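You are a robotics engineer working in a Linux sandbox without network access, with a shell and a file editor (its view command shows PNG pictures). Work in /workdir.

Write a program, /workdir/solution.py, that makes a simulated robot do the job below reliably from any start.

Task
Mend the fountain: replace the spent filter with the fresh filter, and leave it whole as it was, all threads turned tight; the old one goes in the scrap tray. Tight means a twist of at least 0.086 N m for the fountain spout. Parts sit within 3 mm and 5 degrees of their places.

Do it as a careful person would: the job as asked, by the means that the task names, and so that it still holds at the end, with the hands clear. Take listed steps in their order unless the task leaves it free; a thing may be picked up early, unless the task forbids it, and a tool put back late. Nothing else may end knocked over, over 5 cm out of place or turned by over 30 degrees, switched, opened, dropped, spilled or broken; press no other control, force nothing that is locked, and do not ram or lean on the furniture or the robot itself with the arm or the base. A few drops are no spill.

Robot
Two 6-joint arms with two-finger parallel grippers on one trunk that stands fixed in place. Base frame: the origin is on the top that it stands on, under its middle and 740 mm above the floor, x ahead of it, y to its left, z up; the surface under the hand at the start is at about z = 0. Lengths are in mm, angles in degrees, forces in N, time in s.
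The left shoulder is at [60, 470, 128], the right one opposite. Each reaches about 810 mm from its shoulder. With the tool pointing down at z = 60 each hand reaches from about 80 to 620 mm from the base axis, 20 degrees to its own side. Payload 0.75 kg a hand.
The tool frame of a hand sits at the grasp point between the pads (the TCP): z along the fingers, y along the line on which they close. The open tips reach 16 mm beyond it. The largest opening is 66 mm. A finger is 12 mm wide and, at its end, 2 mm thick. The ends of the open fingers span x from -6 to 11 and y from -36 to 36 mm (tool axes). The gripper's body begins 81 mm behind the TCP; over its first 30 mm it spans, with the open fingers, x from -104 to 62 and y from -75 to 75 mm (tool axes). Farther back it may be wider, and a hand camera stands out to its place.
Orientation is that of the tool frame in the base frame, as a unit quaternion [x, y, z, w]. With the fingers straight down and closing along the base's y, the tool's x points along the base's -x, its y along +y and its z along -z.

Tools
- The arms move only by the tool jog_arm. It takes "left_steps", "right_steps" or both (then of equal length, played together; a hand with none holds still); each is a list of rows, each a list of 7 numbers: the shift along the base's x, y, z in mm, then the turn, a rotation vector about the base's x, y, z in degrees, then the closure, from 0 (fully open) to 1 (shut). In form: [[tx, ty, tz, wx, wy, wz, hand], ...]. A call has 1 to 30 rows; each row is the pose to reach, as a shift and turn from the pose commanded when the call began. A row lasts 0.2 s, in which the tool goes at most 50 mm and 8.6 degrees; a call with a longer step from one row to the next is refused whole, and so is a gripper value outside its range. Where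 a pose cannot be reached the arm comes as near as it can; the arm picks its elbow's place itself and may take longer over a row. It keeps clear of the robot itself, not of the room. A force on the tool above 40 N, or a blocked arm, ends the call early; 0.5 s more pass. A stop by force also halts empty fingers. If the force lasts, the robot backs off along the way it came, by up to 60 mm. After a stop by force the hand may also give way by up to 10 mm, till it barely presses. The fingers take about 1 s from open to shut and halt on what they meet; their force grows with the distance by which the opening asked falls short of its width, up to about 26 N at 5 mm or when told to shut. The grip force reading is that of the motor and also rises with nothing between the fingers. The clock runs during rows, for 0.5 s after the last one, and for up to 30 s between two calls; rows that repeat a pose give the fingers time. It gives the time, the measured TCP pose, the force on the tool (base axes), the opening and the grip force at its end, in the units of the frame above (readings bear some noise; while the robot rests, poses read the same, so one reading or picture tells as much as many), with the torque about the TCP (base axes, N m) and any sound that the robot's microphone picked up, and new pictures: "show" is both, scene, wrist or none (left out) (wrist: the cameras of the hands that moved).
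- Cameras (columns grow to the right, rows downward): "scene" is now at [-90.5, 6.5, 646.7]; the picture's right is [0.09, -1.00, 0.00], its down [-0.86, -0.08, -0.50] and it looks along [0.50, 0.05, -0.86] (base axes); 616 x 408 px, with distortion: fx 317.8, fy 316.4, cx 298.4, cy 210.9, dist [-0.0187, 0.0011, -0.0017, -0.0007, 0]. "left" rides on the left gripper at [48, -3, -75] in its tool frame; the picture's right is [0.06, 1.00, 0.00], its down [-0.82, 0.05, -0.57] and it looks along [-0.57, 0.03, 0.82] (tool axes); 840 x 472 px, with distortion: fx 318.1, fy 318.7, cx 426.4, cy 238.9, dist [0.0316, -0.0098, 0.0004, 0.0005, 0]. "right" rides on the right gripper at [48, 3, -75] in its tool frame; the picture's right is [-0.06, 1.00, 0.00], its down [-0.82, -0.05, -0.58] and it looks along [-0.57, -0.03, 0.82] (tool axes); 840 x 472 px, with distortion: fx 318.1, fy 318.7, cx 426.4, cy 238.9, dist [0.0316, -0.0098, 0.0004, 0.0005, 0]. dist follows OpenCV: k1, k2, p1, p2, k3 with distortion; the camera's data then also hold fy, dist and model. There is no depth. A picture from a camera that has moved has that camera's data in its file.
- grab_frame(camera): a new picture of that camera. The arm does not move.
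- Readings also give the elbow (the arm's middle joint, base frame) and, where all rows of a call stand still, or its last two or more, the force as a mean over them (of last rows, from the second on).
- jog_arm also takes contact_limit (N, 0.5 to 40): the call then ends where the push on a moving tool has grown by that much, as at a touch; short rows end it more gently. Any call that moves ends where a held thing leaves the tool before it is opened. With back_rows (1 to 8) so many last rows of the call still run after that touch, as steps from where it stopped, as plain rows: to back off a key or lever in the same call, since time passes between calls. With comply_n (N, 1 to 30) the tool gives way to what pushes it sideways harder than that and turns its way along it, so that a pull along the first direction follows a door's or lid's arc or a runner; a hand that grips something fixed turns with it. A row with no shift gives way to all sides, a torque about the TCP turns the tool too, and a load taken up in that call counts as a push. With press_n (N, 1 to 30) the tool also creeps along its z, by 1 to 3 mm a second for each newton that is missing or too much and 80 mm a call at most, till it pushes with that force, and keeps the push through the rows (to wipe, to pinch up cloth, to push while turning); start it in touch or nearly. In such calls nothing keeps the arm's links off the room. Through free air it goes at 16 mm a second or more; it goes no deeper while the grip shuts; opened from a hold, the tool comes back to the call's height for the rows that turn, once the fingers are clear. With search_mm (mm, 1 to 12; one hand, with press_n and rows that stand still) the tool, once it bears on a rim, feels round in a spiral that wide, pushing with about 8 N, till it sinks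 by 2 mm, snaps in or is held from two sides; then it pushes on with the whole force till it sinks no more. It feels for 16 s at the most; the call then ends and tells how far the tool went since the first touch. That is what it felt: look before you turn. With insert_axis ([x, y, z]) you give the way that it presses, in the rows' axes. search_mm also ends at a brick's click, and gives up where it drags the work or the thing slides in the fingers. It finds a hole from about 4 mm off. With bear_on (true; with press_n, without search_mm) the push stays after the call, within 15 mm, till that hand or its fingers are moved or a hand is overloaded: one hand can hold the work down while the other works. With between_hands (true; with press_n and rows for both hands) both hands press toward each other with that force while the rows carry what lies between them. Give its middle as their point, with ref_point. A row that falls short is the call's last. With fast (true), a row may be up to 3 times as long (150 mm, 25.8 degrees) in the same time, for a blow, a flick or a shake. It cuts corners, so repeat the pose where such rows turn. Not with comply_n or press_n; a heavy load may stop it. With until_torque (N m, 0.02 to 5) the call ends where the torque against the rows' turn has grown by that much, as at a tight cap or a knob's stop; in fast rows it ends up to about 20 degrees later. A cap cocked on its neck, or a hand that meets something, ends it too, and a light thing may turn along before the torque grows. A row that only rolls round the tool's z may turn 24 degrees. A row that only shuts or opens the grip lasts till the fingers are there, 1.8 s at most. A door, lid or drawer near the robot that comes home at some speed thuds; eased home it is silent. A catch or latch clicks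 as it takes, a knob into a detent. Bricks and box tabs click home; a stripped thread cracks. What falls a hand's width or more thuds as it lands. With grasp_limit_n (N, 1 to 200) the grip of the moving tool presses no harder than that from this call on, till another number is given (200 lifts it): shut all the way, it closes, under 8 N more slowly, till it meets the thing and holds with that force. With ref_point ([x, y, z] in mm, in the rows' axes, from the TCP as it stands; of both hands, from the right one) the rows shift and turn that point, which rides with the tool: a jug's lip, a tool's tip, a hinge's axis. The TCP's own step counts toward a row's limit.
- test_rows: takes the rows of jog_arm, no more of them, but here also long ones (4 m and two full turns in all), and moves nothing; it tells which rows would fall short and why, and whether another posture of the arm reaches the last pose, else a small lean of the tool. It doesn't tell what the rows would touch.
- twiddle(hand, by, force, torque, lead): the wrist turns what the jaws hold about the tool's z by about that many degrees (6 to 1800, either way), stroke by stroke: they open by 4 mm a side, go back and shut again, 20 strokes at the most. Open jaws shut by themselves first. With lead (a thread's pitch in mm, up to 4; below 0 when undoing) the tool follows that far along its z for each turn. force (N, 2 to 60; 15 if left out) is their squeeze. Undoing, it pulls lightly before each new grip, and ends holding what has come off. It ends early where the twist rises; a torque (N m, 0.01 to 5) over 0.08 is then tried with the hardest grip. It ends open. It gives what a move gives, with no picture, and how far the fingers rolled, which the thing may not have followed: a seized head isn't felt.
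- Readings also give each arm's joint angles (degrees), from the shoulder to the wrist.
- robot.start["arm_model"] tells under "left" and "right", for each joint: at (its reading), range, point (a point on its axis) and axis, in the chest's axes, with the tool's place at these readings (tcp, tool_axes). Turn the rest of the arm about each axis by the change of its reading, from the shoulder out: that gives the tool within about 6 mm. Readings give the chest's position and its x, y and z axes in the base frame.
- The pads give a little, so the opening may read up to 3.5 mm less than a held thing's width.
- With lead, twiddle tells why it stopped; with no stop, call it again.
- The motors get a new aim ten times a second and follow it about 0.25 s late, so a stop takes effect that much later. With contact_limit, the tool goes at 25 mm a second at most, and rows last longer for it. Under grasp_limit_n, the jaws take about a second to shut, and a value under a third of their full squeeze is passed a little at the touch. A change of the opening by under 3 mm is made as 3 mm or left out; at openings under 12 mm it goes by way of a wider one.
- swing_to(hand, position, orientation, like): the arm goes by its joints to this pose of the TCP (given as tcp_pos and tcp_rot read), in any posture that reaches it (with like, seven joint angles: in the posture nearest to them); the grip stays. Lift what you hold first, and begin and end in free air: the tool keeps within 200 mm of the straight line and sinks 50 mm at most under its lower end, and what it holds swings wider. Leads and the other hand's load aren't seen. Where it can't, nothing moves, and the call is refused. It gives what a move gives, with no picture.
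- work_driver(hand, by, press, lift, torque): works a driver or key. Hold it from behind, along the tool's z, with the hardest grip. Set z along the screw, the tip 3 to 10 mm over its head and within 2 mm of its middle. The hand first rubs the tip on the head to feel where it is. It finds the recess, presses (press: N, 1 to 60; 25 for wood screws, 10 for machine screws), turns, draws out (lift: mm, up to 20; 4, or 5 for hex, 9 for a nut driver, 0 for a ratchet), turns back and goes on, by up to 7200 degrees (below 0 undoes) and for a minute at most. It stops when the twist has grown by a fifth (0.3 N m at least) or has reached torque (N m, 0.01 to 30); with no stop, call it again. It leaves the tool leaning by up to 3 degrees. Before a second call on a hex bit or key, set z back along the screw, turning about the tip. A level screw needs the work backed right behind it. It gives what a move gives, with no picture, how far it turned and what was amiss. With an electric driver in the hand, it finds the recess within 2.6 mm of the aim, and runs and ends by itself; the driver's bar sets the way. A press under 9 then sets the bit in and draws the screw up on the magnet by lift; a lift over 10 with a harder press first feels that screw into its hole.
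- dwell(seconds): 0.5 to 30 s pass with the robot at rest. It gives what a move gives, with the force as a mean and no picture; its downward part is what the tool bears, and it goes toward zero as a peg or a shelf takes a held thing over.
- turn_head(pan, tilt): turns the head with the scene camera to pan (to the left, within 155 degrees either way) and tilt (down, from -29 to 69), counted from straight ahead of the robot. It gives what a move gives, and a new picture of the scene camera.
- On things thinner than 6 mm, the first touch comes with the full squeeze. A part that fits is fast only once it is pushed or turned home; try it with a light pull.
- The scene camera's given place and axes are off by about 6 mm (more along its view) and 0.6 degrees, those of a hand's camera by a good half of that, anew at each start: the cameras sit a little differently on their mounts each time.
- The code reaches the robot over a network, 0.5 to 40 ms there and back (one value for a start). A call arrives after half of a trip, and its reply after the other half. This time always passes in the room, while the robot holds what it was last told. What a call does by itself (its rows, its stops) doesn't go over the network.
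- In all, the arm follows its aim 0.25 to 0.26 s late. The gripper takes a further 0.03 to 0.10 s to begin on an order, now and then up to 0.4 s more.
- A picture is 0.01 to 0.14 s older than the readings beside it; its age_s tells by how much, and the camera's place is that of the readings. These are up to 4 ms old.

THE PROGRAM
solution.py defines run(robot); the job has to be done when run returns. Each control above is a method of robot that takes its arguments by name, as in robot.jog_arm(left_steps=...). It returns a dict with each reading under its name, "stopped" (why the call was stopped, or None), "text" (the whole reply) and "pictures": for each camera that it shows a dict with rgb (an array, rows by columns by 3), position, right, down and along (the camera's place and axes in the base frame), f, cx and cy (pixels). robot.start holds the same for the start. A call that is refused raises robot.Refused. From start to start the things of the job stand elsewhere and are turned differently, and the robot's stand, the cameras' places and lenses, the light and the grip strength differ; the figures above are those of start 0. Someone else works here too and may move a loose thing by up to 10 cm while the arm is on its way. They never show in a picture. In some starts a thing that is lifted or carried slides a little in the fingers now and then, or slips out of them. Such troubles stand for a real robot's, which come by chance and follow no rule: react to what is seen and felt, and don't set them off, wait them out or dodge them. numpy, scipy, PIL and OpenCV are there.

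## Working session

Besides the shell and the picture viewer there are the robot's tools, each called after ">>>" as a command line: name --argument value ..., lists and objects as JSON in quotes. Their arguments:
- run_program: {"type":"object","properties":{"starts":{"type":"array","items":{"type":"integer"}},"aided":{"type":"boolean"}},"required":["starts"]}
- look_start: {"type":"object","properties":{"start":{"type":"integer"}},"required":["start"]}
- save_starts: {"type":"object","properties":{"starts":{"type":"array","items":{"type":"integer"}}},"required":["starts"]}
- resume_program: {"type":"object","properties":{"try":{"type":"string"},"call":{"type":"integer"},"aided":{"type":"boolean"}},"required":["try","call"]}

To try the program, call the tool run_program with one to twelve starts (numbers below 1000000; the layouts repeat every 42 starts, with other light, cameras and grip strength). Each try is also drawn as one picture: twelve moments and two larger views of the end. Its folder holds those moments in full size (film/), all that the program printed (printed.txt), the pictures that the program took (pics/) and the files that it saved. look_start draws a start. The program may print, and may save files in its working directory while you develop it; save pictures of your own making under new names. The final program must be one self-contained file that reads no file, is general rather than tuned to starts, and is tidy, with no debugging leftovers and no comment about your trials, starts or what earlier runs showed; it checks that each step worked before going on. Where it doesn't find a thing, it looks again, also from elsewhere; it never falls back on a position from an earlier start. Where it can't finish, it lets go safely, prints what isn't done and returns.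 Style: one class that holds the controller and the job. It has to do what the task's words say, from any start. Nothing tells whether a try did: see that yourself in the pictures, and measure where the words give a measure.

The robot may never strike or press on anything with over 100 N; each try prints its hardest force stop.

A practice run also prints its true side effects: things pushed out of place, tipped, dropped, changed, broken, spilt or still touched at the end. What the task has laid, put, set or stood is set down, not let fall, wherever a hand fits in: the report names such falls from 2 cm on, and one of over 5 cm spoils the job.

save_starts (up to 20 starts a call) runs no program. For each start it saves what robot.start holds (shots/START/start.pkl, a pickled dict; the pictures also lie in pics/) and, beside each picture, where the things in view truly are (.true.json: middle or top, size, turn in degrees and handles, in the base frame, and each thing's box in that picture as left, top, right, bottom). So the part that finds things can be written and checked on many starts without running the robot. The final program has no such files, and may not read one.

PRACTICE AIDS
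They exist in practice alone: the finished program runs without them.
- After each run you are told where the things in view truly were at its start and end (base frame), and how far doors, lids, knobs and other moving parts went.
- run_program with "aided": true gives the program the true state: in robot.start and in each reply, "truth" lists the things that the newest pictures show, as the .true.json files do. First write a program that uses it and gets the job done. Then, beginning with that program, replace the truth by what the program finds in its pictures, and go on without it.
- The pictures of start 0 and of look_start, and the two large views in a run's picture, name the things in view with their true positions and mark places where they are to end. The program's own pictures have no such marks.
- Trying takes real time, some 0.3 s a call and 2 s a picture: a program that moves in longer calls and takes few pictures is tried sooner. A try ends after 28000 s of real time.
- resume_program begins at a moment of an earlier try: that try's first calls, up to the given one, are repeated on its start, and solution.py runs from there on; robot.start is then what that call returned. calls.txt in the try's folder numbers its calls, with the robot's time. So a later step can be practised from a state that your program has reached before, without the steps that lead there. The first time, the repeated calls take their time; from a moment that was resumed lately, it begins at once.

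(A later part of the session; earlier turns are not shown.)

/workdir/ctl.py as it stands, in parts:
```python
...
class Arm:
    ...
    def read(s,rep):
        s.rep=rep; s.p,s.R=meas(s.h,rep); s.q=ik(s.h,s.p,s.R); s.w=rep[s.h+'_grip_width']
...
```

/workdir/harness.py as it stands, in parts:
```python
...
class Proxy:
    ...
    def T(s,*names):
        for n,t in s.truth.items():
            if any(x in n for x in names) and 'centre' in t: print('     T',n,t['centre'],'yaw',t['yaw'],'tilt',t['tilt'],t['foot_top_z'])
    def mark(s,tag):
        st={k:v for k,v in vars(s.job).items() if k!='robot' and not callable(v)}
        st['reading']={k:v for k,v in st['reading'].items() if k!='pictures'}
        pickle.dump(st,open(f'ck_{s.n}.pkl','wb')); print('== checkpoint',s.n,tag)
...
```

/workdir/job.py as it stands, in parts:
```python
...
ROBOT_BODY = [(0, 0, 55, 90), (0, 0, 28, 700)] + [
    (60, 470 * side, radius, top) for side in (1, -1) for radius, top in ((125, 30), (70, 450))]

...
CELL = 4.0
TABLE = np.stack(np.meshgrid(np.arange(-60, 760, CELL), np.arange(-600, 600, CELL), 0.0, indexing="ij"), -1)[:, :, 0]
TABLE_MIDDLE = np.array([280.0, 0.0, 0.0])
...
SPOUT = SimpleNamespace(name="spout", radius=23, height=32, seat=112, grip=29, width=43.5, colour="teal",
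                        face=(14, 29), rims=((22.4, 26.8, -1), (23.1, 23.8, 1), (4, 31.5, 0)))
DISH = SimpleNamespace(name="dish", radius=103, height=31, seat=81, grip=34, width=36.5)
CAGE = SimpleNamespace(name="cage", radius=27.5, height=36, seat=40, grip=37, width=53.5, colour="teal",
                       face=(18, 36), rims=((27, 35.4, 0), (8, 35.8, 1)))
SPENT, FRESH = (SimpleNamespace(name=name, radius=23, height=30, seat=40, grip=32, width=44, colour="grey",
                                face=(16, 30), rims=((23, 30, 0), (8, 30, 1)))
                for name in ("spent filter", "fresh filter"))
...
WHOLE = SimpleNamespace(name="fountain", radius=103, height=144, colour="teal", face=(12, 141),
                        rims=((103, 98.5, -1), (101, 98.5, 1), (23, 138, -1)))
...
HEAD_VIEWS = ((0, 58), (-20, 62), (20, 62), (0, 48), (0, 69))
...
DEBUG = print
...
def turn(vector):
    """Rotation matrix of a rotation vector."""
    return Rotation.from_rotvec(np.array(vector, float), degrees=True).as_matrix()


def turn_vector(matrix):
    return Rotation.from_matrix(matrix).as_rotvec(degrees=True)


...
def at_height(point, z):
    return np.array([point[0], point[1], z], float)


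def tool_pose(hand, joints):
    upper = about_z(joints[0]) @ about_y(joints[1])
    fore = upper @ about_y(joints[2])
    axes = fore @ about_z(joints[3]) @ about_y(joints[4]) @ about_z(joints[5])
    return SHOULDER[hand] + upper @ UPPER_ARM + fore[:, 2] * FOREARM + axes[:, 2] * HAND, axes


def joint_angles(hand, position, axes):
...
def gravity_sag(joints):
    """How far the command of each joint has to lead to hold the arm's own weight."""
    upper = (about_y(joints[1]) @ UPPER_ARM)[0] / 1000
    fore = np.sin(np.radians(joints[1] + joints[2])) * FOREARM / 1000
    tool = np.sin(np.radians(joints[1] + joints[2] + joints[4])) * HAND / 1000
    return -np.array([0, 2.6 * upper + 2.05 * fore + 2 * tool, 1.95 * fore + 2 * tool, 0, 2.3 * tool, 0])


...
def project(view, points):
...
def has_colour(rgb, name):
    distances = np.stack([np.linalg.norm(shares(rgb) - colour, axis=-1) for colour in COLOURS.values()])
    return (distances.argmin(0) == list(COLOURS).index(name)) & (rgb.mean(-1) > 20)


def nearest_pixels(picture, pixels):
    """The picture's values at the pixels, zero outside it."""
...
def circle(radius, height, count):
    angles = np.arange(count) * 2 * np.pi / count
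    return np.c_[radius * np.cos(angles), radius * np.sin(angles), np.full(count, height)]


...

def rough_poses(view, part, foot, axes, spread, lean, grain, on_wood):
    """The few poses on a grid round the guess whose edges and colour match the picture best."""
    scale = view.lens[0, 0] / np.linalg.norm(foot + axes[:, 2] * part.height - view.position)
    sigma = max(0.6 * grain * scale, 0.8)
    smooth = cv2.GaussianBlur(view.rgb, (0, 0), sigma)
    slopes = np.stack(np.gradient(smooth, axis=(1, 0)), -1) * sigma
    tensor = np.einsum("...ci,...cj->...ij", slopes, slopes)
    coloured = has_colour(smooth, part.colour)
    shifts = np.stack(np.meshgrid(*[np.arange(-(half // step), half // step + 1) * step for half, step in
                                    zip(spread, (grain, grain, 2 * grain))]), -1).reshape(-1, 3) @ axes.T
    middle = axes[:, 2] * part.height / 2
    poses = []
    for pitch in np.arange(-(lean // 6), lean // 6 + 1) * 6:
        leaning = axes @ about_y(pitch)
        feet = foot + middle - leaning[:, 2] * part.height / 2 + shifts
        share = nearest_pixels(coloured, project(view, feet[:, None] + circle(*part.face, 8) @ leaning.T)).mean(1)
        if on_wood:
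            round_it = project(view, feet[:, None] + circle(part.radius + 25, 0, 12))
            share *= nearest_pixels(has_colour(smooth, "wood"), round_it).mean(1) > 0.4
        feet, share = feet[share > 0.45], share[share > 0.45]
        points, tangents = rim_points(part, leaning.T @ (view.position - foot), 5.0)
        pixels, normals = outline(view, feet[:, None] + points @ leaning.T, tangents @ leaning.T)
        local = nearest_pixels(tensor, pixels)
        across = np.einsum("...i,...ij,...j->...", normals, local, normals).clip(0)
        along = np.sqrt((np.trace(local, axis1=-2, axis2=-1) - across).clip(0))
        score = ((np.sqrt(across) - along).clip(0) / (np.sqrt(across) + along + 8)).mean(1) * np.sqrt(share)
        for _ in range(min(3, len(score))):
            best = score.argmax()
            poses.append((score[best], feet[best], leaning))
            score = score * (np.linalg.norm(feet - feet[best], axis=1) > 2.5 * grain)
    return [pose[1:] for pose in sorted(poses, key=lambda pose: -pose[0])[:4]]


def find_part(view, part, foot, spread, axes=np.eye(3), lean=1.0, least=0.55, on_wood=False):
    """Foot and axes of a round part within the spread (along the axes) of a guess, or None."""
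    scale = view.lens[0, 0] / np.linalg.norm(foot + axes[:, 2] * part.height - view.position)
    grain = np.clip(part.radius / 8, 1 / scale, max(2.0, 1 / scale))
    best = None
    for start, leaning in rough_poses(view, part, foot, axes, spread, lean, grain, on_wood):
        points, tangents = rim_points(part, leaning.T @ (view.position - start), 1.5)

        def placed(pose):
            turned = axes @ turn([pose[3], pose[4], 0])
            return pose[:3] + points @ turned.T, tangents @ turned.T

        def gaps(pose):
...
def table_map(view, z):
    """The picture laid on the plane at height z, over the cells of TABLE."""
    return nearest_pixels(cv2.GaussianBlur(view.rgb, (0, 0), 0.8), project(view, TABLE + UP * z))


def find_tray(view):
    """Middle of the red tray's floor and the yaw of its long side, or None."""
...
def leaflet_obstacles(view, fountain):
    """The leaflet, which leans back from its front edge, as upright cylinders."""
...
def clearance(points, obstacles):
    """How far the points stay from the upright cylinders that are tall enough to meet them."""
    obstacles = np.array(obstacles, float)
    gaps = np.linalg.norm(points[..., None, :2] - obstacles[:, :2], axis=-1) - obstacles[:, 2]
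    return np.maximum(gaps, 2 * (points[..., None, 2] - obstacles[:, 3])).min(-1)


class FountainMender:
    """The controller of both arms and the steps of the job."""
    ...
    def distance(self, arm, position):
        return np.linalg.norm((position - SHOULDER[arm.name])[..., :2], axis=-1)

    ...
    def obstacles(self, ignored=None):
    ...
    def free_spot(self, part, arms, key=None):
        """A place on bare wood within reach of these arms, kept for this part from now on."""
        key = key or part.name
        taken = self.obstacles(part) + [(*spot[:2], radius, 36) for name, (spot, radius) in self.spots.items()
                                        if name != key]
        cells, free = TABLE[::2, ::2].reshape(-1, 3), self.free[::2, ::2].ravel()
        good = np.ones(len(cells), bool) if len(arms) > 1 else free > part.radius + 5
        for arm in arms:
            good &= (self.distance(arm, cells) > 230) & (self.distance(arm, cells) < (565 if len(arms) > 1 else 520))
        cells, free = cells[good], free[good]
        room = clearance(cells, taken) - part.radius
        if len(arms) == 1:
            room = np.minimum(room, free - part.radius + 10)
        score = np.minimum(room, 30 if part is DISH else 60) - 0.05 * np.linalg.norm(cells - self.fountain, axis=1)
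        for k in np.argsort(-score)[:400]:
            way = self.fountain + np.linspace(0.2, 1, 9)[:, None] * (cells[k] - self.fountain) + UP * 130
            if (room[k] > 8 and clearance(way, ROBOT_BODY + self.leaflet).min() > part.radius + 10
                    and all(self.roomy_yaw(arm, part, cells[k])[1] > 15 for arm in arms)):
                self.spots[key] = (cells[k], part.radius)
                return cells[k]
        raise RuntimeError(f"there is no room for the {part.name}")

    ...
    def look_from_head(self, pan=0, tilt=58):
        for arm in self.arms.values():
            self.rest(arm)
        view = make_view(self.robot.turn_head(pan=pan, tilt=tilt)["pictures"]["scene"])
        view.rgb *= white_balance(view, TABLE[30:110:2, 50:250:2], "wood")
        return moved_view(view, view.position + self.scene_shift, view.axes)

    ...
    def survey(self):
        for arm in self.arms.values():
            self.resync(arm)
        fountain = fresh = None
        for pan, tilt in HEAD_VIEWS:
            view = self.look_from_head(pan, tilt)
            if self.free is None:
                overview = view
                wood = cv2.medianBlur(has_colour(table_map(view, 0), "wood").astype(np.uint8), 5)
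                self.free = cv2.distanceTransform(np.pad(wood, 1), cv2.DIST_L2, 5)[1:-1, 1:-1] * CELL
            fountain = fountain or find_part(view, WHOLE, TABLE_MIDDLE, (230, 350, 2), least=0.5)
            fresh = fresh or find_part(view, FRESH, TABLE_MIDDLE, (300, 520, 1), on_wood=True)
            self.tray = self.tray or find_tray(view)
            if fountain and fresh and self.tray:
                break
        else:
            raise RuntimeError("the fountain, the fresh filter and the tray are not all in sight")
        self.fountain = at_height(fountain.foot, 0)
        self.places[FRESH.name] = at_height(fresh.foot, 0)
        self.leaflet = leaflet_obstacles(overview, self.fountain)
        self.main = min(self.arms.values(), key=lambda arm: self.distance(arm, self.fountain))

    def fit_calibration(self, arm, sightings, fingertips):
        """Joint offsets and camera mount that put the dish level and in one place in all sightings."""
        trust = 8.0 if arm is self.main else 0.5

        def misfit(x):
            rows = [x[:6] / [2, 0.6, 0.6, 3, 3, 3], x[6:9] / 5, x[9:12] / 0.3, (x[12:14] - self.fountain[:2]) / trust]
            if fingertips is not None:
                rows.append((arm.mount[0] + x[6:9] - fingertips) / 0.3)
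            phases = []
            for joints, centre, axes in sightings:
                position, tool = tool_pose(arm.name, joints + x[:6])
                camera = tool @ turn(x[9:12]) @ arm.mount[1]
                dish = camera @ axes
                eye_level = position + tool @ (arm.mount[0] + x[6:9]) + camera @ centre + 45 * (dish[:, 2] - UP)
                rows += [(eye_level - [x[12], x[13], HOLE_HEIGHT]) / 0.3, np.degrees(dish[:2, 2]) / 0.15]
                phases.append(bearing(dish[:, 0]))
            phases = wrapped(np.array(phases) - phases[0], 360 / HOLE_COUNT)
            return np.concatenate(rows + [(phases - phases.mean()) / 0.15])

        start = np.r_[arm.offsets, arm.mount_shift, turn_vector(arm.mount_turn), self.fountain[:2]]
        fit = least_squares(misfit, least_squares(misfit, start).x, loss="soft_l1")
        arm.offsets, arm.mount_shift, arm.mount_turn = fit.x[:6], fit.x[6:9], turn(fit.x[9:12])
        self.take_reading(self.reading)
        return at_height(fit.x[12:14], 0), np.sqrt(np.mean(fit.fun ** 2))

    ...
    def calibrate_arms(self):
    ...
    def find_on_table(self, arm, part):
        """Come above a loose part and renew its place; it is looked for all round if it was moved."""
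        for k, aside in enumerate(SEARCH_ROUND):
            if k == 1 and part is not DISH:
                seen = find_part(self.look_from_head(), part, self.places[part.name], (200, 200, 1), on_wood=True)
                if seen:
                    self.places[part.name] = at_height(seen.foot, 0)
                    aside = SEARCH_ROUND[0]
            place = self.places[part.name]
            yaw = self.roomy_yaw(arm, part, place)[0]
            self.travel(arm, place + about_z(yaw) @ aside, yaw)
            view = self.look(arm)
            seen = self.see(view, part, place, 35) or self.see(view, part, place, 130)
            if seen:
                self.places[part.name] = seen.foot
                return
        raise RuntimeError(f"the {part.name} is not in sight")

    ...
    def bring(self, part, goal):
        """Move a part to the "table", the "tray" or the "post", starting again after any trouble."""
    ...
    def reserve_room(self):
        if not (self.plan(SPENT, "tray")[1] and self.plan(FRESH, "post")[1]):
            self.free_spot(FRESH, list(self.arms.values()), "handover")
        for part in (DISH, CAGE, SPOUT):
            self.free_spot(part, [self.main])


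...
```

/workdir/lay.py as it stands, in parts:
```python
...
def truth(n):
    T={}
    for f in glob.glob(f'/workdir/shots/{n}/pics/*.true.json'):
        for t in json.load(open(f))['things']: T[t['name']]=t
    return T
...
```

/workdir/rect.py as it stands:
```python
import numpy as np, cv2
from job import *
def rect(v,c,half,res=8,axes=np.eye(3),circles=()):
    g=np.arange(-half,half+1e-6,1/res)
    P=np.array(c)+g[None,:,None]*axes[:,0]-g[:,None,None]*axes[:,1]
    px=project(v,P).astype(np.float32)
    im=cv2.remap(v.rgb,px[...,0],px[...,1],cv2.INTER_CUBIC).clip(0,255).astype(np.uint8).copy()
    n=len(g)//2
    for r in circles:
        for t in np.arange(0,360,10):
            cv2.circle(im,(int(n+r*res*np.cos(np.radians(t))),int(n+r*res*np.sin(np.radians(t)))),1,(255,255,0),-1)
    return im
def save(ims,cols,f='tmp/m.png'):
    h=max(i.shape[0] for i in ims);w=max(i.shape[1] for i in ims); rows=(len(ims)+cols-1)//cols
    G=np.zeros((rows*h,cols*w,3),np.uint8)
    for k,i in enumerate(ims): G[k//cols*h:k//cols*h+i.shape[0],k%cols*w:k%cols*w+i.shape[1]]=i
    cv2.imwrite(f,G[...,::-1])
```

View /workdir/tmp/m.png

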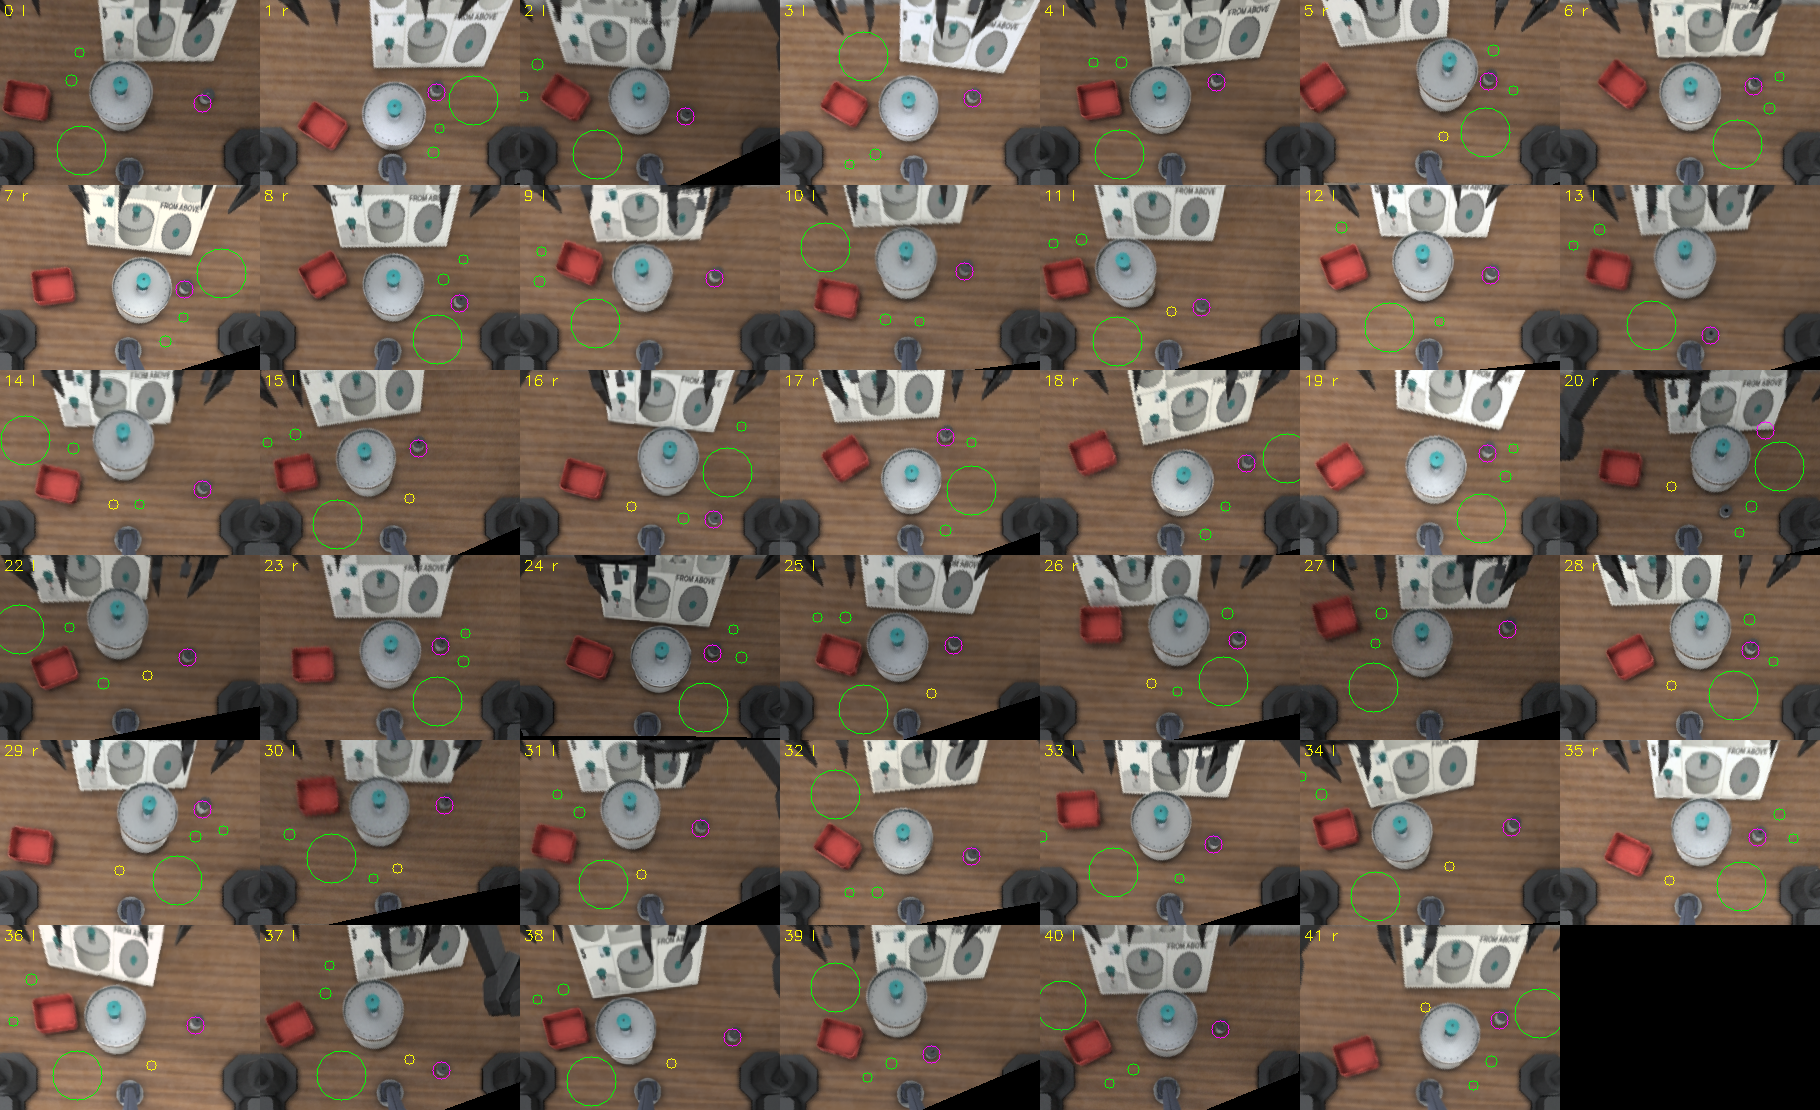

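```bash
cd /workdir && python - <<'EOF'
s=open('job.py').read()
s=s.replace("grain, on_wood):\n    \"\"\"The few","grain, among):\n    \"\"\"The few")
s=s.replace('''        if on_wood:
            round_it = project(view, feet[:, None] + circle(part.radius + 25, 0, 12))
            share *= nearest_pixels(has_colour(smooth, "wood"), round_it).mean(1) > 0.4
        feet, share = feet[share > 0.45], share[share > 0.45]
''','''        feet, share = feet[share > 0.45], share[share > 0.45]
        if among:
            round_it = project(view, feet[:, None] + circle(part.radius + 25, 0, 12))
            on_wood = nearest_pixels(has_colour(smooth, "wood"), round_it).mean(1) > 0.4
            feet, share = feet[on_wood], share[on_wood]
            free = clearance(feet, among) > 5
            feet, share = feet[free], share[free]
''')
s=s.replace("least=0.55, on_wood=False):","least=0.55, among=None):").replace("lean, grain, on_wood):","lean, grain, among):")
s=s.replace('''    """Foot and axes of a round part within the spread (along the axes) of a guess, or None."""''','''    """Foot and axes of a round part within the spread (along the axes) of a guess, or None.

    With obstacles to be among, the part has to stand on bare wood and clear of them.
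    """''')
old=s[s.index("        fountain = fresh = None\n"):s.index("    def fit_calibration")]
new='''        for pan, tilt in HEAD_VIEWS:
            view = self.look_from_head(pan, tilt)
            fountain = find_part(view, WHOLE, TABLE_MIDDLE, (230, 350, 2), least=0.5)
            self.tray = find_tray(view)
            if fountain and self.tray:
                break
        else:
            raise RuntimeError("the fountain and the tray are not both in sight")
        self.fountain = at_height(fountain.foot, 0)
        self.main = min(self.arms.values(), key=lambda arm: self.distance(arm, self.fountain))
        self.leaflet = leaflet_obstacles(view, self.fountain)
        wood = cv2.medianBlur(has_colour(table_map(view, 0), "wood").astype(np.uint8), 5)
        self.free = cv2.distanceTransform(np.pad(wood, 1), cv2.DIST_L2, 5)[1:-1, 1:-1] * CELL
        for pan, tilt in HEAD_VIEWS:
            fresh = find_part(self.look_from_head(pan, tilt), FRESH, TABLE_MIDDLE, (300, 520, 1), among=self.obstacles())
            if fresh:
                self.places[FRESH.name] = at_height(fresh.foot, 0)
                return
        raise RuntimeError("the fresh filter is not in sight")

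'''
s=s.replace(old,new)
s=s.replace("(200, 200, 1), on_wood=True)","(200, 200, 1),\n                                 among=self.obstacles(part))")
open('job.py','w').write(s)
EOF
cat >> t_spots.py <<'EOF'
EOF
python - <<'EOF'
from rect import *
import pickle,time,lay
class R:
    def __init__(s,n): s.start=pickle.load(open(f'shots/{n}/start.pkl','rb'))
    def turn_head(s,**k): return s.start
ims=[]
for n in range(46):
    j=FountainMender(R(n)); j.resync=lambda a:0; j.rest=lambda a:0
    try: j.survey()
    except RuntimeError as e: print(n,e); continue
    e=j.places[FRESH.name][:2]-lay.truth(n)['fresh filter']['centre'][:2]
    if np.linalg.norm(e)>25: print(n,e)
    if n in (20,21):
        m=table_map(j.look_from_head(),0).clip(0,255)
        for x,y,r,t in j.leaflet: cv2.circle(m,(int((y+600)/4),int((x+60)/4)),1,(255,0,255),-1)
        ims+=[cv2.resize(i[::-1,::-1].astype(np.uint8),None,fx=2,fy=2) for i in (m,np.dstack([j.free.clip(0,127)*2]*3))]
save(ims,2)
EOF
```

```text
20 [ 327.33935926 -153.73383745]
```

View /workdir/tmp/m.png

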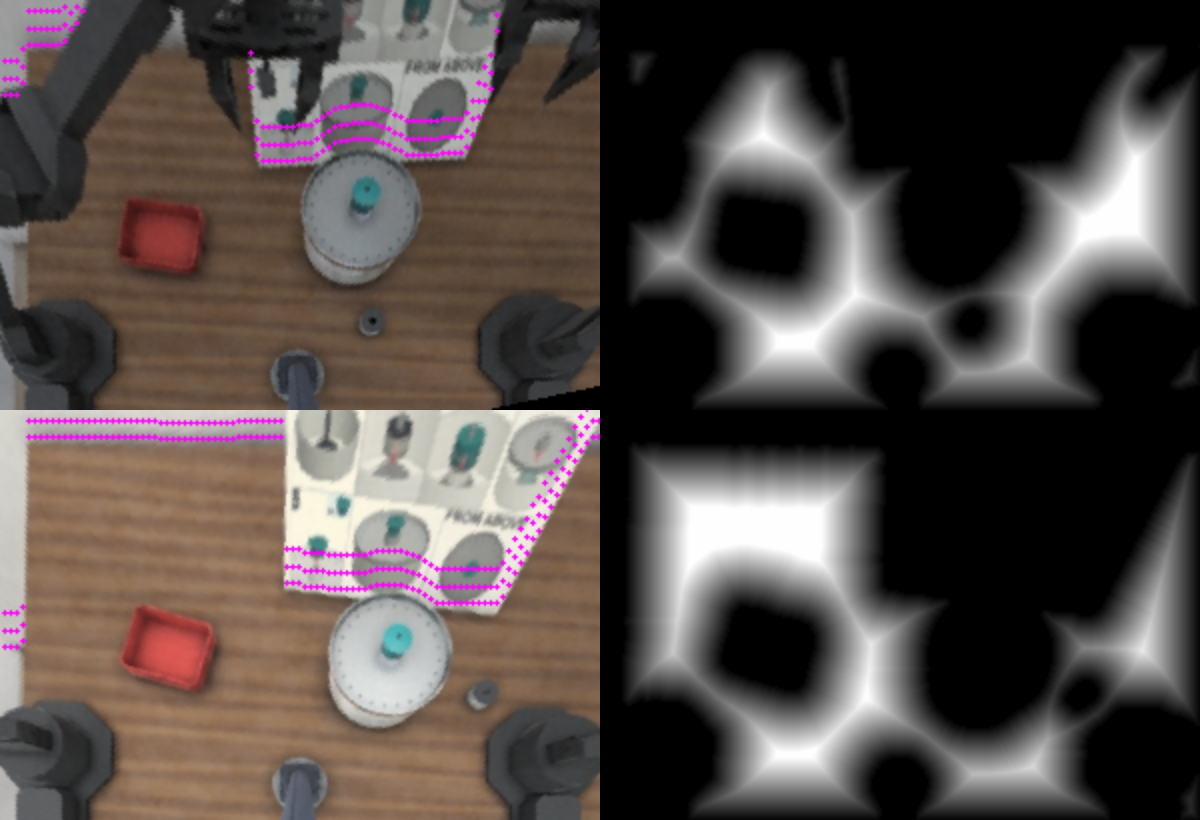

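```bash
cd /workdir && python - <<'EOF'
s=open('job.py').read()
s=s.replace("((125, 30), (70, 450))","((112, 30), (70, 450))").replace("np.arange(-600, 600, CELL)","np.arange(-680, 680, CELL)").replace("TABLE[30:110:2, 50:250:2]","TABLE[30:110:2, 70:270:2]")
s=s.replace("free > part.radius + 5","free > 0.6 * part.radius + 20").replace("(self.distance(arm, cells) > 230)","(self.distance(arm, cells) > 210)").replace("free - part.radius + 10","free - part.radius + 28")
s=s.replace("clearance(feet, among) > 5","clearance(feet, among) > 12")
s=s.replace("return [pose[1:] for pose in sorted(poses, key=lambda pose: -pose[0])[:4]]","""poses.sort(key=lambda pose: -pose[0])
    DEBUG([round(p[0], 2) for p in poses])
    return [pose[1:] for pose in poses[:4] if pose[0] > 0.75 * poses[0][0]]""")
open('job.py','w').write(s)
EOF
python - <<'EOF' 2>&1 | sed 's/np.float64//g' | paste - - - | awk '{$1=$1};1' | head -60
from rect import *
import pickle,time,lay
class R:
    def __init__(s,n): s.start=pickle.load(open(f'shots/{n}/start.pkl','rb'))
    def turn_head(s,**k): return s.start
ims=[]
for n in range(46):
    j=FountainMender(R(n)); j.resync=lambda a:0; j.rest=lambda a:0
    try: j.survey(); j.reserve_room(); r=''
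    except RuntimeError as e: r=e
    e=j.places[FRESH.name][:2]-lay.truth(n)['fresh filter']['centre'][:2]
    print(n,int(np.linalg.norm(e)),r, j.spots['dish'][0][:2] if n==21 else '')
EOF
sed -i '/DEBUG(\[round(p/d' job.py
```

```text
[(0.5), (0.5), (0.49)] [(0.37), (0.32), (0.25)] 0 18
[(0.53), (0.52), (0.51)] [(0.41), (0.37), (0.24)] 1 19
[(0.52), (0.42), (0.4)] [(0.39), (0.35), (0.21)] 2 2
[(0.65), (0.5), (0.38)] [(0.4), (0.39), (0.27)] 3 11
[(0.58), (0.45), (0.44)] [(0.39), (0.36), (0.24)] 4 15
[(0.57), (0.48), (0.44)] [(0.39), (0.37), (0.27)] 5 13
[(0.57), (0.52), (0.49)] [(0.42), (0.38), (0.24)] 6 15
[(0.63), (0.55), (0.43)] [(0.37), (0.34), (0.3)] 7 9
[(0.59), (0.53), (0.44)] [(0.38), (0.36), (0.24)] 8 5
[(0.61), (0.46), (0.38)] [(0.38), (0.36), (0.29)] 9 6
[(0.49), (0.46), (0.45)] [(0.3), (0.29), (0.23)] 10 15
[(0.57), (0.51), (0.44)] [(0.4), (0.27), (0.23)] 11 3
[(0.6), (0.48), (0.47)] [(0.43), (0.41), (0.27)] 12 7
[(0.54), (0.44), (0.42)] [(0.38), (0.24), (0.22)] 13 5
[(0.56), (0.45), (0.4)] [(0.39), (0.37), (0.25)] 14 10
[(0.57), (0.51), (0.37)] [(0.41), (0.35), (0.27)] 15 12
[(0.6), (0.49), (0.42)] [(0.43), (0.29), (0.23)] 16 7
[(0.62), (0.41), (0.4)] [(0.39), (0.33), (0.27)] 17 5
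[(0.56), (0.47), (0.45)] [(0.36), (0.36), (0.22)] 18 11
[(0.58), (0.44), (0.41)] [(0.37), (0.34), (0.26)] 19 5
[(0.51), (0.48), (0.33)] [(0.4), (0.26), (0.25)] 20 8
[(0.57), (0.49), (0.42)] [(0.41), (0.34), (0.28)] 21 7 [ 300. -536.]
[(0.56), (0.45), (0.41)] [(0.42), (0.35), (0.22)] 22 19
[(0.51), (0.42), (0.39)] [(0.38), (0.37), (0.21)] 23 7
[(0.55), (0.44), (0.41)] [(0.37), (0.33), (0.23)] 24 14
[(0.54), (0.47), (0.43)] [(0.39), (0.38), (0.21)] 25 11
[(0.53), (0.47), (0.41)] [(0.39), (0.36), (0.24)] 26 9
[(0.53), (0.44), (0.41)] [(0.31), (0.3), (0.23)] 27 5
[(0.57), (0.49), (0.48)] [(0.42), (0.38), (0.26)] 28 8
[(0.63), (0.44), (0.44)] [(0.42), (0.38), (0.26)] 29 9
[(0.56), (0.42), (0.36)] [(0.4), (0.32), (0.23)] 30 10
[(0.59), (0.45), (0.43)] [(0.41), (0.34), (0.24)] 31 3
[(0.63), (0.45), (0.39)] [(0.45), (0.42), (0.25)] 32 11
[(0.62), (0.56), (0.41)] [(0.43), (0.37), (0.23)] 33 4
[(0.59), (0.52), (0.41)] [(0.42), (0.35), (0.26)] 34 8
[(0.58), (0.49), (0.4)] [(0.45), (0.41), (0.24)] 35 10
[(0.55), (0.51), (0.5)] [(0.45), (0.38), (0.24)] 36 5
[(0.59), (0.45), (0.41)] [(0.36), (0.25), (0.22)] 37 0
[(0.53), (0.46), (0.42)] [(0.37), (0.35), (0.25)] 38 9
[(0.56), (0.52), (0.47)] [(0.38), (0.27), (0.25)] 39 5
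[(0.55), (0.4), (0.37)] [(0.34), (0.33), (0.23)] 40 15
[(0.59), (0.39), (0.37)] [(0.4), (0.36), (0.24)] 41 9
[(0.59), (0.5), (0.46)] [(0.31), (0.27), (0.24)] 42 6
[(0.62), (0.48), (0.48)] [(0.43), (0.4), (0.29)] 43 7
[(0.54), (0.48), (0.47)] [(0.4), (0.37), (0.25)] 44 5
[(0.57), (0.48), (0.46)] [(0.42), (0.37), (0.25)] 45 7
```

```bash
cd /workdir
cat > solution.py <<'EOF'
import sys; sys.path.insert(0,'/workdir')
from job import *
import harness, traceback
def run(robot):
    j,p=harness.fresh(FountainMender,robot)
    def stop(arm): p.mark('spout on thread'); p.T('spout','dish','basin','cage','filter'); raise SystemError
    j.screw_on=stop
    try:
        j.survey(); print(j.fountain,j.tray,j.places); j.calibrate_arms(); j.reserve_room(); print(j.spots); p.mark('cal')
        for part,goal in ((SPOUT,'table'),(DISH,'table'),(CAGE,'table'),(SPENT,'tray'),(FRESH,'post'),(CAGE,'post'),(DISH,'post'),(SPOUT,'post')):
            j.bring(part,goal); p.mark(part.name+' '+goal); p.T(part.name,'basin')
    except SystemError: pass
    except Exception: traceback.print_exc(file=sys.stdout)
    finally: p.save()
EOF
```

```text
(no output)
```

>>> run_program --starts '[0]' --aided true

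```text
start 0: the program ran to its end; ended at 427 s after 385 calls; force stops 0; side effects: fn spout is still touched; picture: runs/017_start0/film.png
truly, at the start (base frame, mm): fountain basin middle [253.0, 26.0, 61.0], turned -81.0 degrees; fresh filter middle [285.0, -296.0, 15.0], turned -64.0 degrees; drinking dish middle [253.0, 26.0, 97.0], turned -81.0 degrees; fountain spout middle [253.0, 26.0, 128.0], turned -81.0 degrees; scrap top [271.0, 380.0, 4.0], turned -100.0 degrees; scrap tray middle [271.0, 380.0, 18.0], turned -100.0 degrees; leaflet middle [527.0, -119.0, 133.0], turned -90.0 degrees
truly, at the end (base frame, mm): fountain basin middle [256.0, 31.0, 61.0], turned -77.0 degrees; drinking dish middle [257.0, 30.0, 97.0], turned -78.0 degrees; fountain spout middle [256.0, 31.0, 134.0], turned 33.0 degrees; spent filter middle [273.0, 379.0, 19.0], turned -21.0 degrees; scrap top [271.0, 380.0, 4.0], turned -100.0 degrees; leaflet middle [527.0, -119.0, 133.0], turned -90.0 degrees; scrap tray middle [271.0, 380.0, 18.0], turned -100.0 degrees
9656
== checkpoint 159 spout table
     T fountain basin [256.0, 31.0, 61.0] yaw -77.0 tilt 0 [0.0, 123.0]
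     T fountain spout [453.0, 201.0, 16.0] yaw -40.0 tilt 0 [0.0, 32.0]
set down dish -1.8504228259748317
== checkpoint 187 dish table
     T fountain basin [256.0, 31.0, 61.0] yaw -77.0 tilt 0 [0.0, 123.0]
     T drinking dish [85.0, 193.0, 16.0] yaw -97.0 tilt 0 [0.0, 31.0]
set down cage 1.3278511682795937
== checkpoint 215 cage table
     T fountain basin [256.0, 31.0, 61.0] yaw -77.0 tilt 0 [0.0, 123.0]
     T filter cage [341.0, 227.0, 18.0] yaw -53.0 tilt 0 [0.0, 36.0]
tray [264. 376.   4.] 80 14.166195038108278
set down spent filter 4.503741301218728
== checkpoint 247 spent filter tray
     T fountain basin [256.0, 31.0, 61.0] yaw -77.0 tilt 0 [0.0, 123.0]
     T spent filter [273.0, 379.0, 19.0] yaw -21.0 tilt 0 [4.0, 34.0]
over post fresh filter [  0.45  -0.   130.08] [ 0.78  0.09 30.21] [2.06 0.28]
entered [ -0.25   0.86 109.37]
seated fresh filter 39.89180057760696
== checkpoint 283 fresh filter post
     T fountain basin [256.0, 31.0, 61.0] yaw -77.0 tilt 0 [0.0, 123.0]
     T fresh filter [256.0, 31.0, 55.0] yaw -34.0 tilt 0 [40.0, 70.0]
over post cage [  0.78  -0.7  128.05] [ 2.96 -0.05 36.67] [ 0.04 -0.09]
over post cage [  0.34   0.14 128.12] [ 3.07 -0.05 36.65] [-0.12 -0.11]
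entered [ -0.52   1.99 111.47]
seated cage 40.261959728877606
== checkpoint 326 cage post
     T fountain basin [256.0, 31.0, 61.0] yaw -77.0 tilt 0 [0.0, 123.0]
     T filter cage [256.0, 29.0, 58.0] yaw -78.0 tilt 0 [40.0, 76.0]
over post dish [  0.09   0.61 120.17] [ 1.99 -0.21 33.61] [-0.02 -0.01]
entered [  0.81  -0.6  105.46]
seated dish 80.81325992617519
post [247.52  26.32  80.86] (array([247.13,  26.89,  -0.13]), np.float64(0.64))
== checkpoint 360 dish post
     T fountain basin [256.0, 31.0, 61.0] yaw -77.0 tilt 0 [0.0, 123.0]
     T drinking dish [257.0, 30.0, 97.0] yaw -78.0 tilt 0 [81.0, 112.0]
over post spout [ -0.4   -0.53 128.1 ] [ 1.36 -0.27 25.6 ] [-0.48  0.3 ]
seated spout 118.68057242233193
== checkpoint 385 spout on thread
     T fountain basin [256.0, 31.0, 61.0] yaw -77.0 tilt 0 [0.0, 123.0]
     T fresh filter [257.0, 30.0, 55.0] yaw -34.0 tilt 0 [40.0, 70.0]
     T drinking dish [257.0, 30.0, 97.0] yaw -78.0 tilt 0 [81.0, 112.0]
     T fountain spout [256.0, 31.0, 134.0] yaw 33.0 tilt 0 [118.0, 150.0]
     T filter cage [256.0, 29.0, 58.0] yaw -78.0 tilt 0 [40.0, 76.0]
     T spent filter [273.0, 379.0, 19.0] yaw -21.0 tilt 0 [4.0, 34.0]
```

```bash
cd /workdir && head -24 runs/017_start0/printed.txt | cut -c1-250; python - <<'EOF'
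import pickle,numpy as np
np.set_printoptions(suppress=True,precision=1,linewidth=200)
L=pickle.load(open('runs/017_start0/log.pkl','rb'))
for n,name,k,rep,st in L:
    if 60<n<140:
        if name=='grab_frame':
            T={t['name']:t for t in rep['truth']}
            print(n,[(T[x]['centre'],T[x]['yaw'],T[x]['tilt']) for x in ('fountain basin','fountain spout') if x in T], st['left'].position)
        elif len(k.get('left_steps',[]))>2 or 'grasp_limit_n' in k: print('  ',n,len(k['left_steps']),np.array(k['left_steps'][-1]),rep['left_tcp_pos'],rep['left_grip_width'],rep['left_contact_force'])
EOF
```

```text
[243.42  26.25   0.  ] namespace(foot=array([260., 394.,   4.]), yaw=80) {'fresh filter': array([ 282.62, -300.14,    0.  ])}
left 8 [243.51  21.87   0.  ] 0.3910931091542341 [ 0.78 -0.31  0.02 -2.96  2.18 -1.14] [-3.59 -0.87  0.23] [ 44.54  -5.   -74.37]
right 8 [243.73  30.3    0.  ] 2.1638914904208626 [ 3.78  0.06  0.31 -4.16 -3.96 -2.61] [ 2.    3.35 -5.64] [ 50.22   5.26 -80.66]
{'dish': (array([108., 216.,   0.]), 103), 'cage': (array([332., 224.,   0.]), 27.5), 'spout': (array([444., 200.,   0.]), 23)}
== checkpoint 61 cal
stroke 0 114.04093295061794 42.7
stroke 1 115.45910599541062 43.7
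stroke 2 116.67802886290744 44.2
stroke 3 117.94418820389083 44.4
stroke 4 119.24494525998595 44.0
set down spout 2.0764592289809656
== checkpoint 159 spout table
     T fountain basin [256.0, 31.0, 61.0] yaw -77.0 tilt 0 [0.0, 123.0]
     T fountain spout [453.0, 201.0, 16.0] yaw -40.0 tilt 0 [0.0, 32.0]
set down dish -1.8504228259748317
== checkpoint 187 dish table
     T fountain basin [256.0, 31.0, 61.0] yaw -77.0 tilt 0 [0.0, 123.0]
     T drinking dish [85.0, 193.0, 16.0] yaw -97.0 tilt 0 [0.0, 31.0]
set down cage 1.3278511682795937
== checkpoint 215 cage table
     T fountain basin [256.0, 31.0, 61.0] yaw -77.0 tilt 0 [0.0, 123.0]
     T filter cage [341.0, 227.0, 18.0] yaw -53.0 tilt 0 [0.0, 36.0]
tray [264. 376.   4.] 80 14.166195038108278
set down spent filter 4.503741301218728
   63 19 [ -81.2 -465.1  -80.6   -0.3   -0.6  -69.1    0. ] [250.2, 17.5, 174.3] 66.0 [-3.7, 10.1, -4.0]
65 [([253.0, 26.0, 61.0], -81.0, 0), ([253.0, 26.0, 128.0], -81.0, 0)] [243.9  23.1 176.8]
   66 16 [   0.5    0.    -0.6    8.6   -4.5 -119.5    0. ] [251.2, 14.9, 174.7] 66.0 [-0.6, 1.3, 0.9]
68 [([253.0, 26.0, 61.0], -81.0, 0), ([253.0, 26.0, 128.0], -81.0, 0)] [244.8  20.9 176.7]
71 [([253.0, 26.0, 61.0], -81.0, 0), ([253.0, 26.0, 128.0], -81.0, 0)] [243.9  22.  139.9]
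   72 1 [0. 0. 0. 0. 0. 0. 1.] [249.3, 16.2, 135.2] 42.7 [-0.3, -1.5, 2.8]
   73 3 [ 0.   0.   0.  -0.7  0.3 12.   1. ] [249.3, 15.9, 135.3] 42.7 [1.3, -3.8, 3.2]
   74 11 [  0.    0.    0.   -9.5   3.8 156.4   1. ] [252.4, 17.0, 136.1] 42.7 [1.0, -1.2, 1.3]
   75 5 [ 0.   0.   0.  -4.3  1.7 71.1  1. ] [252.0, 18.5, 136.3] 42.7 [-0.9, 1.4, 3.9]
   78 8 [   0.     0.     0.    10.6   -5.3 -159.6    0.1] [252.6, 17.6, 136.6] 59.7 [2.6, -4.0, 0.8]
   79 4 [  0.    0.    0.    5.3  -2.6 -79.8   0.1] [252.0, 17.9, 135.9] 59.7 [2.6, -7.1, 1.4]
87 [([254.0, 27.0, 61.0], -80.0, 0), ([254.0, 27.0, 129.0], 158.0, 0)] [244.   22.7 141.4]
91 [([254.0, 27.0, 61.0], -80.0, 0), ([254.0, 27.0, 129.0], 158.0, 0)] [245.5  23.5 141.9]
   92 1 [0. 0. 0. 0. 0. 0. 1.] [251.3, 17.2, 139.9] 43.7 [4.8, -12.4, 2.4]
   93 3 [ 0.   0.   0.  -0.9  0.5 12.   1. ] [251.3, 17.3, 140.0] 43.7 [1.2, -3.9, 1.1]
   94 11 [  0.    0.    0.  -11.1   7.  156.2   1. ] [250.8, 17.4, 140.7] 43.7 [1.2, -3.5, 0.3]
   95 5 [ 0.   0.   0.  -5.1  3.2 71.   1. ] [250.9, 17.1, 141.0] 43.7 [3.4, -10.4, 1.2]
   98 8 [   0.     0.     0.    11.4   -7.1 -159.4    0.1] [251.4, 17.7, 141.3] 59.7 [1.0, -2.5, -0.4]
   99 4 [  0.    0.    0.    5.7  -3.5 -79.7   0.1] [252.0, 16.5, 141.2] 59.7 [1.2, -4.0, 0.4]
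103 [([254.0, 27.0, 61.0], -80.0, 0), ([254.0, 27.0, 131.0], 38.0, 0)] [245.   23.7 144.1]
   104 1 [0. 0. 0. 0. 0. 0. 1.] [251.3, 17.4, 144.1] 44.2 [-3.2, 7.7, 0.5]
   105 3 [ 0.   0.   0.  -0.8  0.5 12.   1. ] [251.3, 17.5, 144.2] 44.2 [-3.5, 8.2, 0.9]
   106 11 [  0.    0.    0.  -10.5   6.5 156.3   1. ] [251.0, 17.2, 144.9] 44.2 [-1.3, 4.9, 0.1]
   107 5 [ 0.   0.   0.  -4.8  2.9 71.   1. ] [251.1, 17.0, 145.2] 44.2 [-3.1, 9.5, -0.8]
   110 8 [   0.     0.     0.    11.3   -6.8 -159.5    0.1] [251.9, 17.1, 145.4] 60.2 [0.2, -0.5, -1.1]
   111 4 [  0.    0.    0.    5.6  -3.4 -79.7   0.1] [252.2, 16.1, 145.5] 60.2 [2.4, -5.9, 2.0]
119 [([254.0, 27.0, 61.0], -80.0, 0), ([254.0, 27.0, 132.0], -83.0, 0)] [244.8  24.7 145.4]
   120 1 [0. 0. 0. 0. 0. 0. 1.] [249.6, 17.4, 144.3] 44.4 [-2.0, 0.8, 0.4]
   121 3 [ 0.   0.   0.  -0.9  0.5 12.   1. ] [249.6, 17.2, 144.4] 44.4 [0.7, -2.0, 0.8]
   122 11 [  0.    0.    0.  -11.8   6.8 156.2   1. ] [253.9, 18.9, 145.3] 44.4 [1.0, -1.6, 0.3]
   123 5 [ 0.   0.   0.  -5.4  3.1 71.   1. ] [253.7, 20.5, 145.7] 44.4 [2.3, -3.1, 2.8]
   126 8 [   0.     0.     0.    11.9   -5.  -159.5    0.1] [253.9, 20.8, 146.3] 60.4 [0.3, 0.2, -0.7]
   127 4 [  0.    0.    0.    6.   -2.5 -79.7   0.1] [254.3, 19.8, 146.4] 60.4 [1.2, -3.1, 0.4]
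134 [([256.0, 29.0, 61.0], -78.0, 0), ([256.0, 29.0, 133.0], 153.0, 0)] [245.2  23.5 145.3]
```

```bash
cd /workdir && cat > creep.py <<'EOF'
import pickle,sys,numpy as np
from job import *
np.set_printoptions(suppress=True,precision=2,linewidth=200)
def track(run,h):
    L=pickle.load(open(f'runs/{run}/log.pkl','rb')); out=[]; P=A=None
    for n,name,k,rep,st in L:
        if name=='grab_frame': continue
        q=joint_angles(h,np.array(rep[h+'_tcp_pos']),Rotation.from_quat(rep[h+'_tcp_rot']).as_matrix())
        kind='other'
        if name=='swing_to' and k['hand']==h: P=np.array(k['position']); A=Rotation.from_quat(k['orientation']).as_matrix()
        if name=='jog_arm' and h+'_steps' in k:
            r=np.array(k[h+'_steps'][-1]); P=P+r[:3]; A=turn(r[3:6])@A
            kind='move' if abs(r[:6]).max()>1e-6 else ('grip' if 'grasp_limit_n' in k else 'still')
        if P is not None: out.append((n,kind,rep['clock'],joint_angles(h,P,A),q,rep))
    return out
if __name__=='__main__':
    T=track('017_start0','left'); D=[]
    for a,b in zip(T,T[1:]):
        lead=a[3]-gravity_sag(a[4])-a[4]; d=b[4]-a[4]
        if b[1] in('still','grip'):
            if 66<b[0]<123 or b[1]=='grip': print(b[0],b[1],round(b[2]-a[2],1),lead[:5],d[:5],np.array(b[5]['left_tcp_pos'])-a[5]['left_tcp_pos'])
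            if b[1]=='still': D.append(np.r_[lead,d,b[2]-a[2]])
    D=np.array(D)
    for j in range(6): print(j,np.polyfit(D[:,j],D[:,6+j],1),D[:,j].std(),D[:,6+j].std())
EOF
python creep.py
```

```text
67 still 0.7 [-0.17  0.57 -0.12 -0.11  0.2 ] [ 0.04  0.06 -0.09 -0.11  0.07] [ 0.  -0.1 -0.1]
70 still 0.7 [ 0.18  0.75  0.18 -0.32  0.35] [ 0.02  0.24 -0.22 -0.11  0.29] [-0.2  0.  -0.9]
72 grip 2.3 [ 0.16  0.52  0.4  -0.21  0.06] [-0.01  0.24  0.09 -0.21  0.02] [-0.9  0.1 -2.6]
77 still 0.9 [ 0.06 -0.   -0.   -0.12 -0.01] [0. 0. 0. 0. 0.] [0. 0. 0.]
86 still 0.7 [-0.18 -0.26  0.22 -0.35  0.07] [0. 0. 0. 0. 0.] [0. 0. 0.]
90 still 0.7 [ 0.26 -0.7   0.38 -0.04 -0.16] [-0.03  0.06 -0.12  0.26  0.07] [0.7 0.  0.2]
92 grip 1.8 [ 0.29 -0.76  0.5  -0.3  -0.23] [ 0.03 -0.15  0.23 -0.26 -0.33] [-0.5 -0.4  0.1]
97 still 0.9 [-0.04 -0.02  0.03  0.11 -0.01] [ 0.   -0.02  0.03 -0.   -0.01] [0.  0.1 0. ]
102 still 0.8 [ 0.19  0.41 -0.91 -0.3   0.6 ] [ 0.01  0.03 -0.06 -0.    0.04] [ 0.1 -0.1  0.1]
104 grip 1.8 [ 0.18  0.38 -0.85 -0.3   0.57] [ 0.05 -0.   -0.4  -0.16  0.35] [ 0.  -0.4  2.1]
109 still 0.9 [-0.   -0.09  0.15  0.01 -0.18] [-0.   -0.01 -0.   -0.01  0.13] [-0.2  0.4  0.1]
118 still 0.7 [-0.13 -0.42 -0.17  0.07  0.05] [-0.   -0.06  0.02 -0.    0.04] [-0.1  0.2  0.4]
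120 grip 1.8 [-0.13 -0.36 -0.19  0.07  0.01] [-0.25  0.03 -0.23  0.06  0.06] [-1.5 -1.4  1. ]
142 grip 1.8 [-0.27 -0.24 -0.27 -0.26  0.12] [-0.08 -0.02  0.05 -0.15 -0.07] [-1.1 -0.5 -0.1]
170 grip 2.2 [-0.22  0.56  0.06 -0.12  0.12] [ 0.   -0.04  0.04 -0.14  0.19] [-0.7  0.6  0.1]
199 grip 1.5 [ 0.23  0.65  0.35  0.13 -0.17] [ 0.02  0.12  0.16  0.04 -0.11] [ 0.1  0.6 -1.8]
227 grip 2.0 [-0.31  0.37  0.69  0.12 -0.46] [ 0.02 -0.06  0.47  0.01 -0.41] [-0.2  0.9 -1.8]
297 grip 1.5 [ 0.29  0.74 -0.73 -0.07  0.36] [ 0.18  0.11 -0.26  0.07  0.3 ] [1.3 0.7 0.4]
340 grip 2.2 [-0.05 -0.45  0.41 -0.11 -0.21] [ 0.03 -0.31  0.34 -0.11 -0.28] [-0.2  0.9  0.2]
373 grip 1.9 [-0.33 -0.16  0.23  0.06  0.08] [ 0.01 -0.01  0.48 -0.15 -0.15] [-2.   1.  -2.2]
0 [0.1  0.01] 0.22214683796517504 0.05167913514691227
1 [ 0.1  -0.02] 0.5361097283666296 0.10440036585697135
2 [ 0.17 -0.  ] 0.5021263321458077 0.1377890621605613
3 [0.11 0.  ] 0.11755644874220869 0.0700847312397176
4 [0.26 0.  ] 0.25334838653153474 0.1181464308221917
5 [ 0.18 -0.01] 0.2730128702937491 0.08797220836868506
```

```bash
cd /workdir && cat > tq.py <<'EOF'
from creep import *
def jac(h,q):
    p,A=tool_pose(h,q); J=[]
    for j in range(6):
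        d=np.zeros(6); d[j]=1e-3; p2,A2=tool_pose(h,q+d); J.append(np.r_[(p2-p)/1000,np.radians(turn_vector(A2@A.T))]/np.radians(1e-3))
    return np.array(J)
if __name__=='__main__':
  import matplotlib; matplotlib.use('Agg'); import matplotlib.pyplot as plt
  T=track('017_start0','left'); D=[]
  for n,kind,t,c,q,rep in T:
    tau=jac('left',q)@np.r_[rep['left_contact_force'],rep['left_ft_torque']]
    D.append(np.r_[c-gravity_sag(q)-q,tau,n,rep['left_grip_width']])
  D=np.array(D); fig,ax=plt.subplots(2,3,figsize=(15,8))
  for j in range(6): ax.flat[j].scatter(D[:,j],D[:,6+j],c=D[:,13]>58,s=8,cmap='coolwarm'); ax.flat[j].grid(); ax.flat[j].set_title(f'J{j+1}'); ax.flat[j].set_xlim(-1.5,1.5)
  plt.tight_layout(); plt.savefig('tmp/m.png')
EOF
python tq.py
```

```text
Traceback (most recent call last):
  File "/workdir/tq.py", line 8, in <module>
    import matplotlib; matplotlib.use('Agg'); import matplotlib.pyplot as plt
    ^^^^^^^^^^^^^^^^^
ModuleNotFoundError: No module named 'matplotlib'
```

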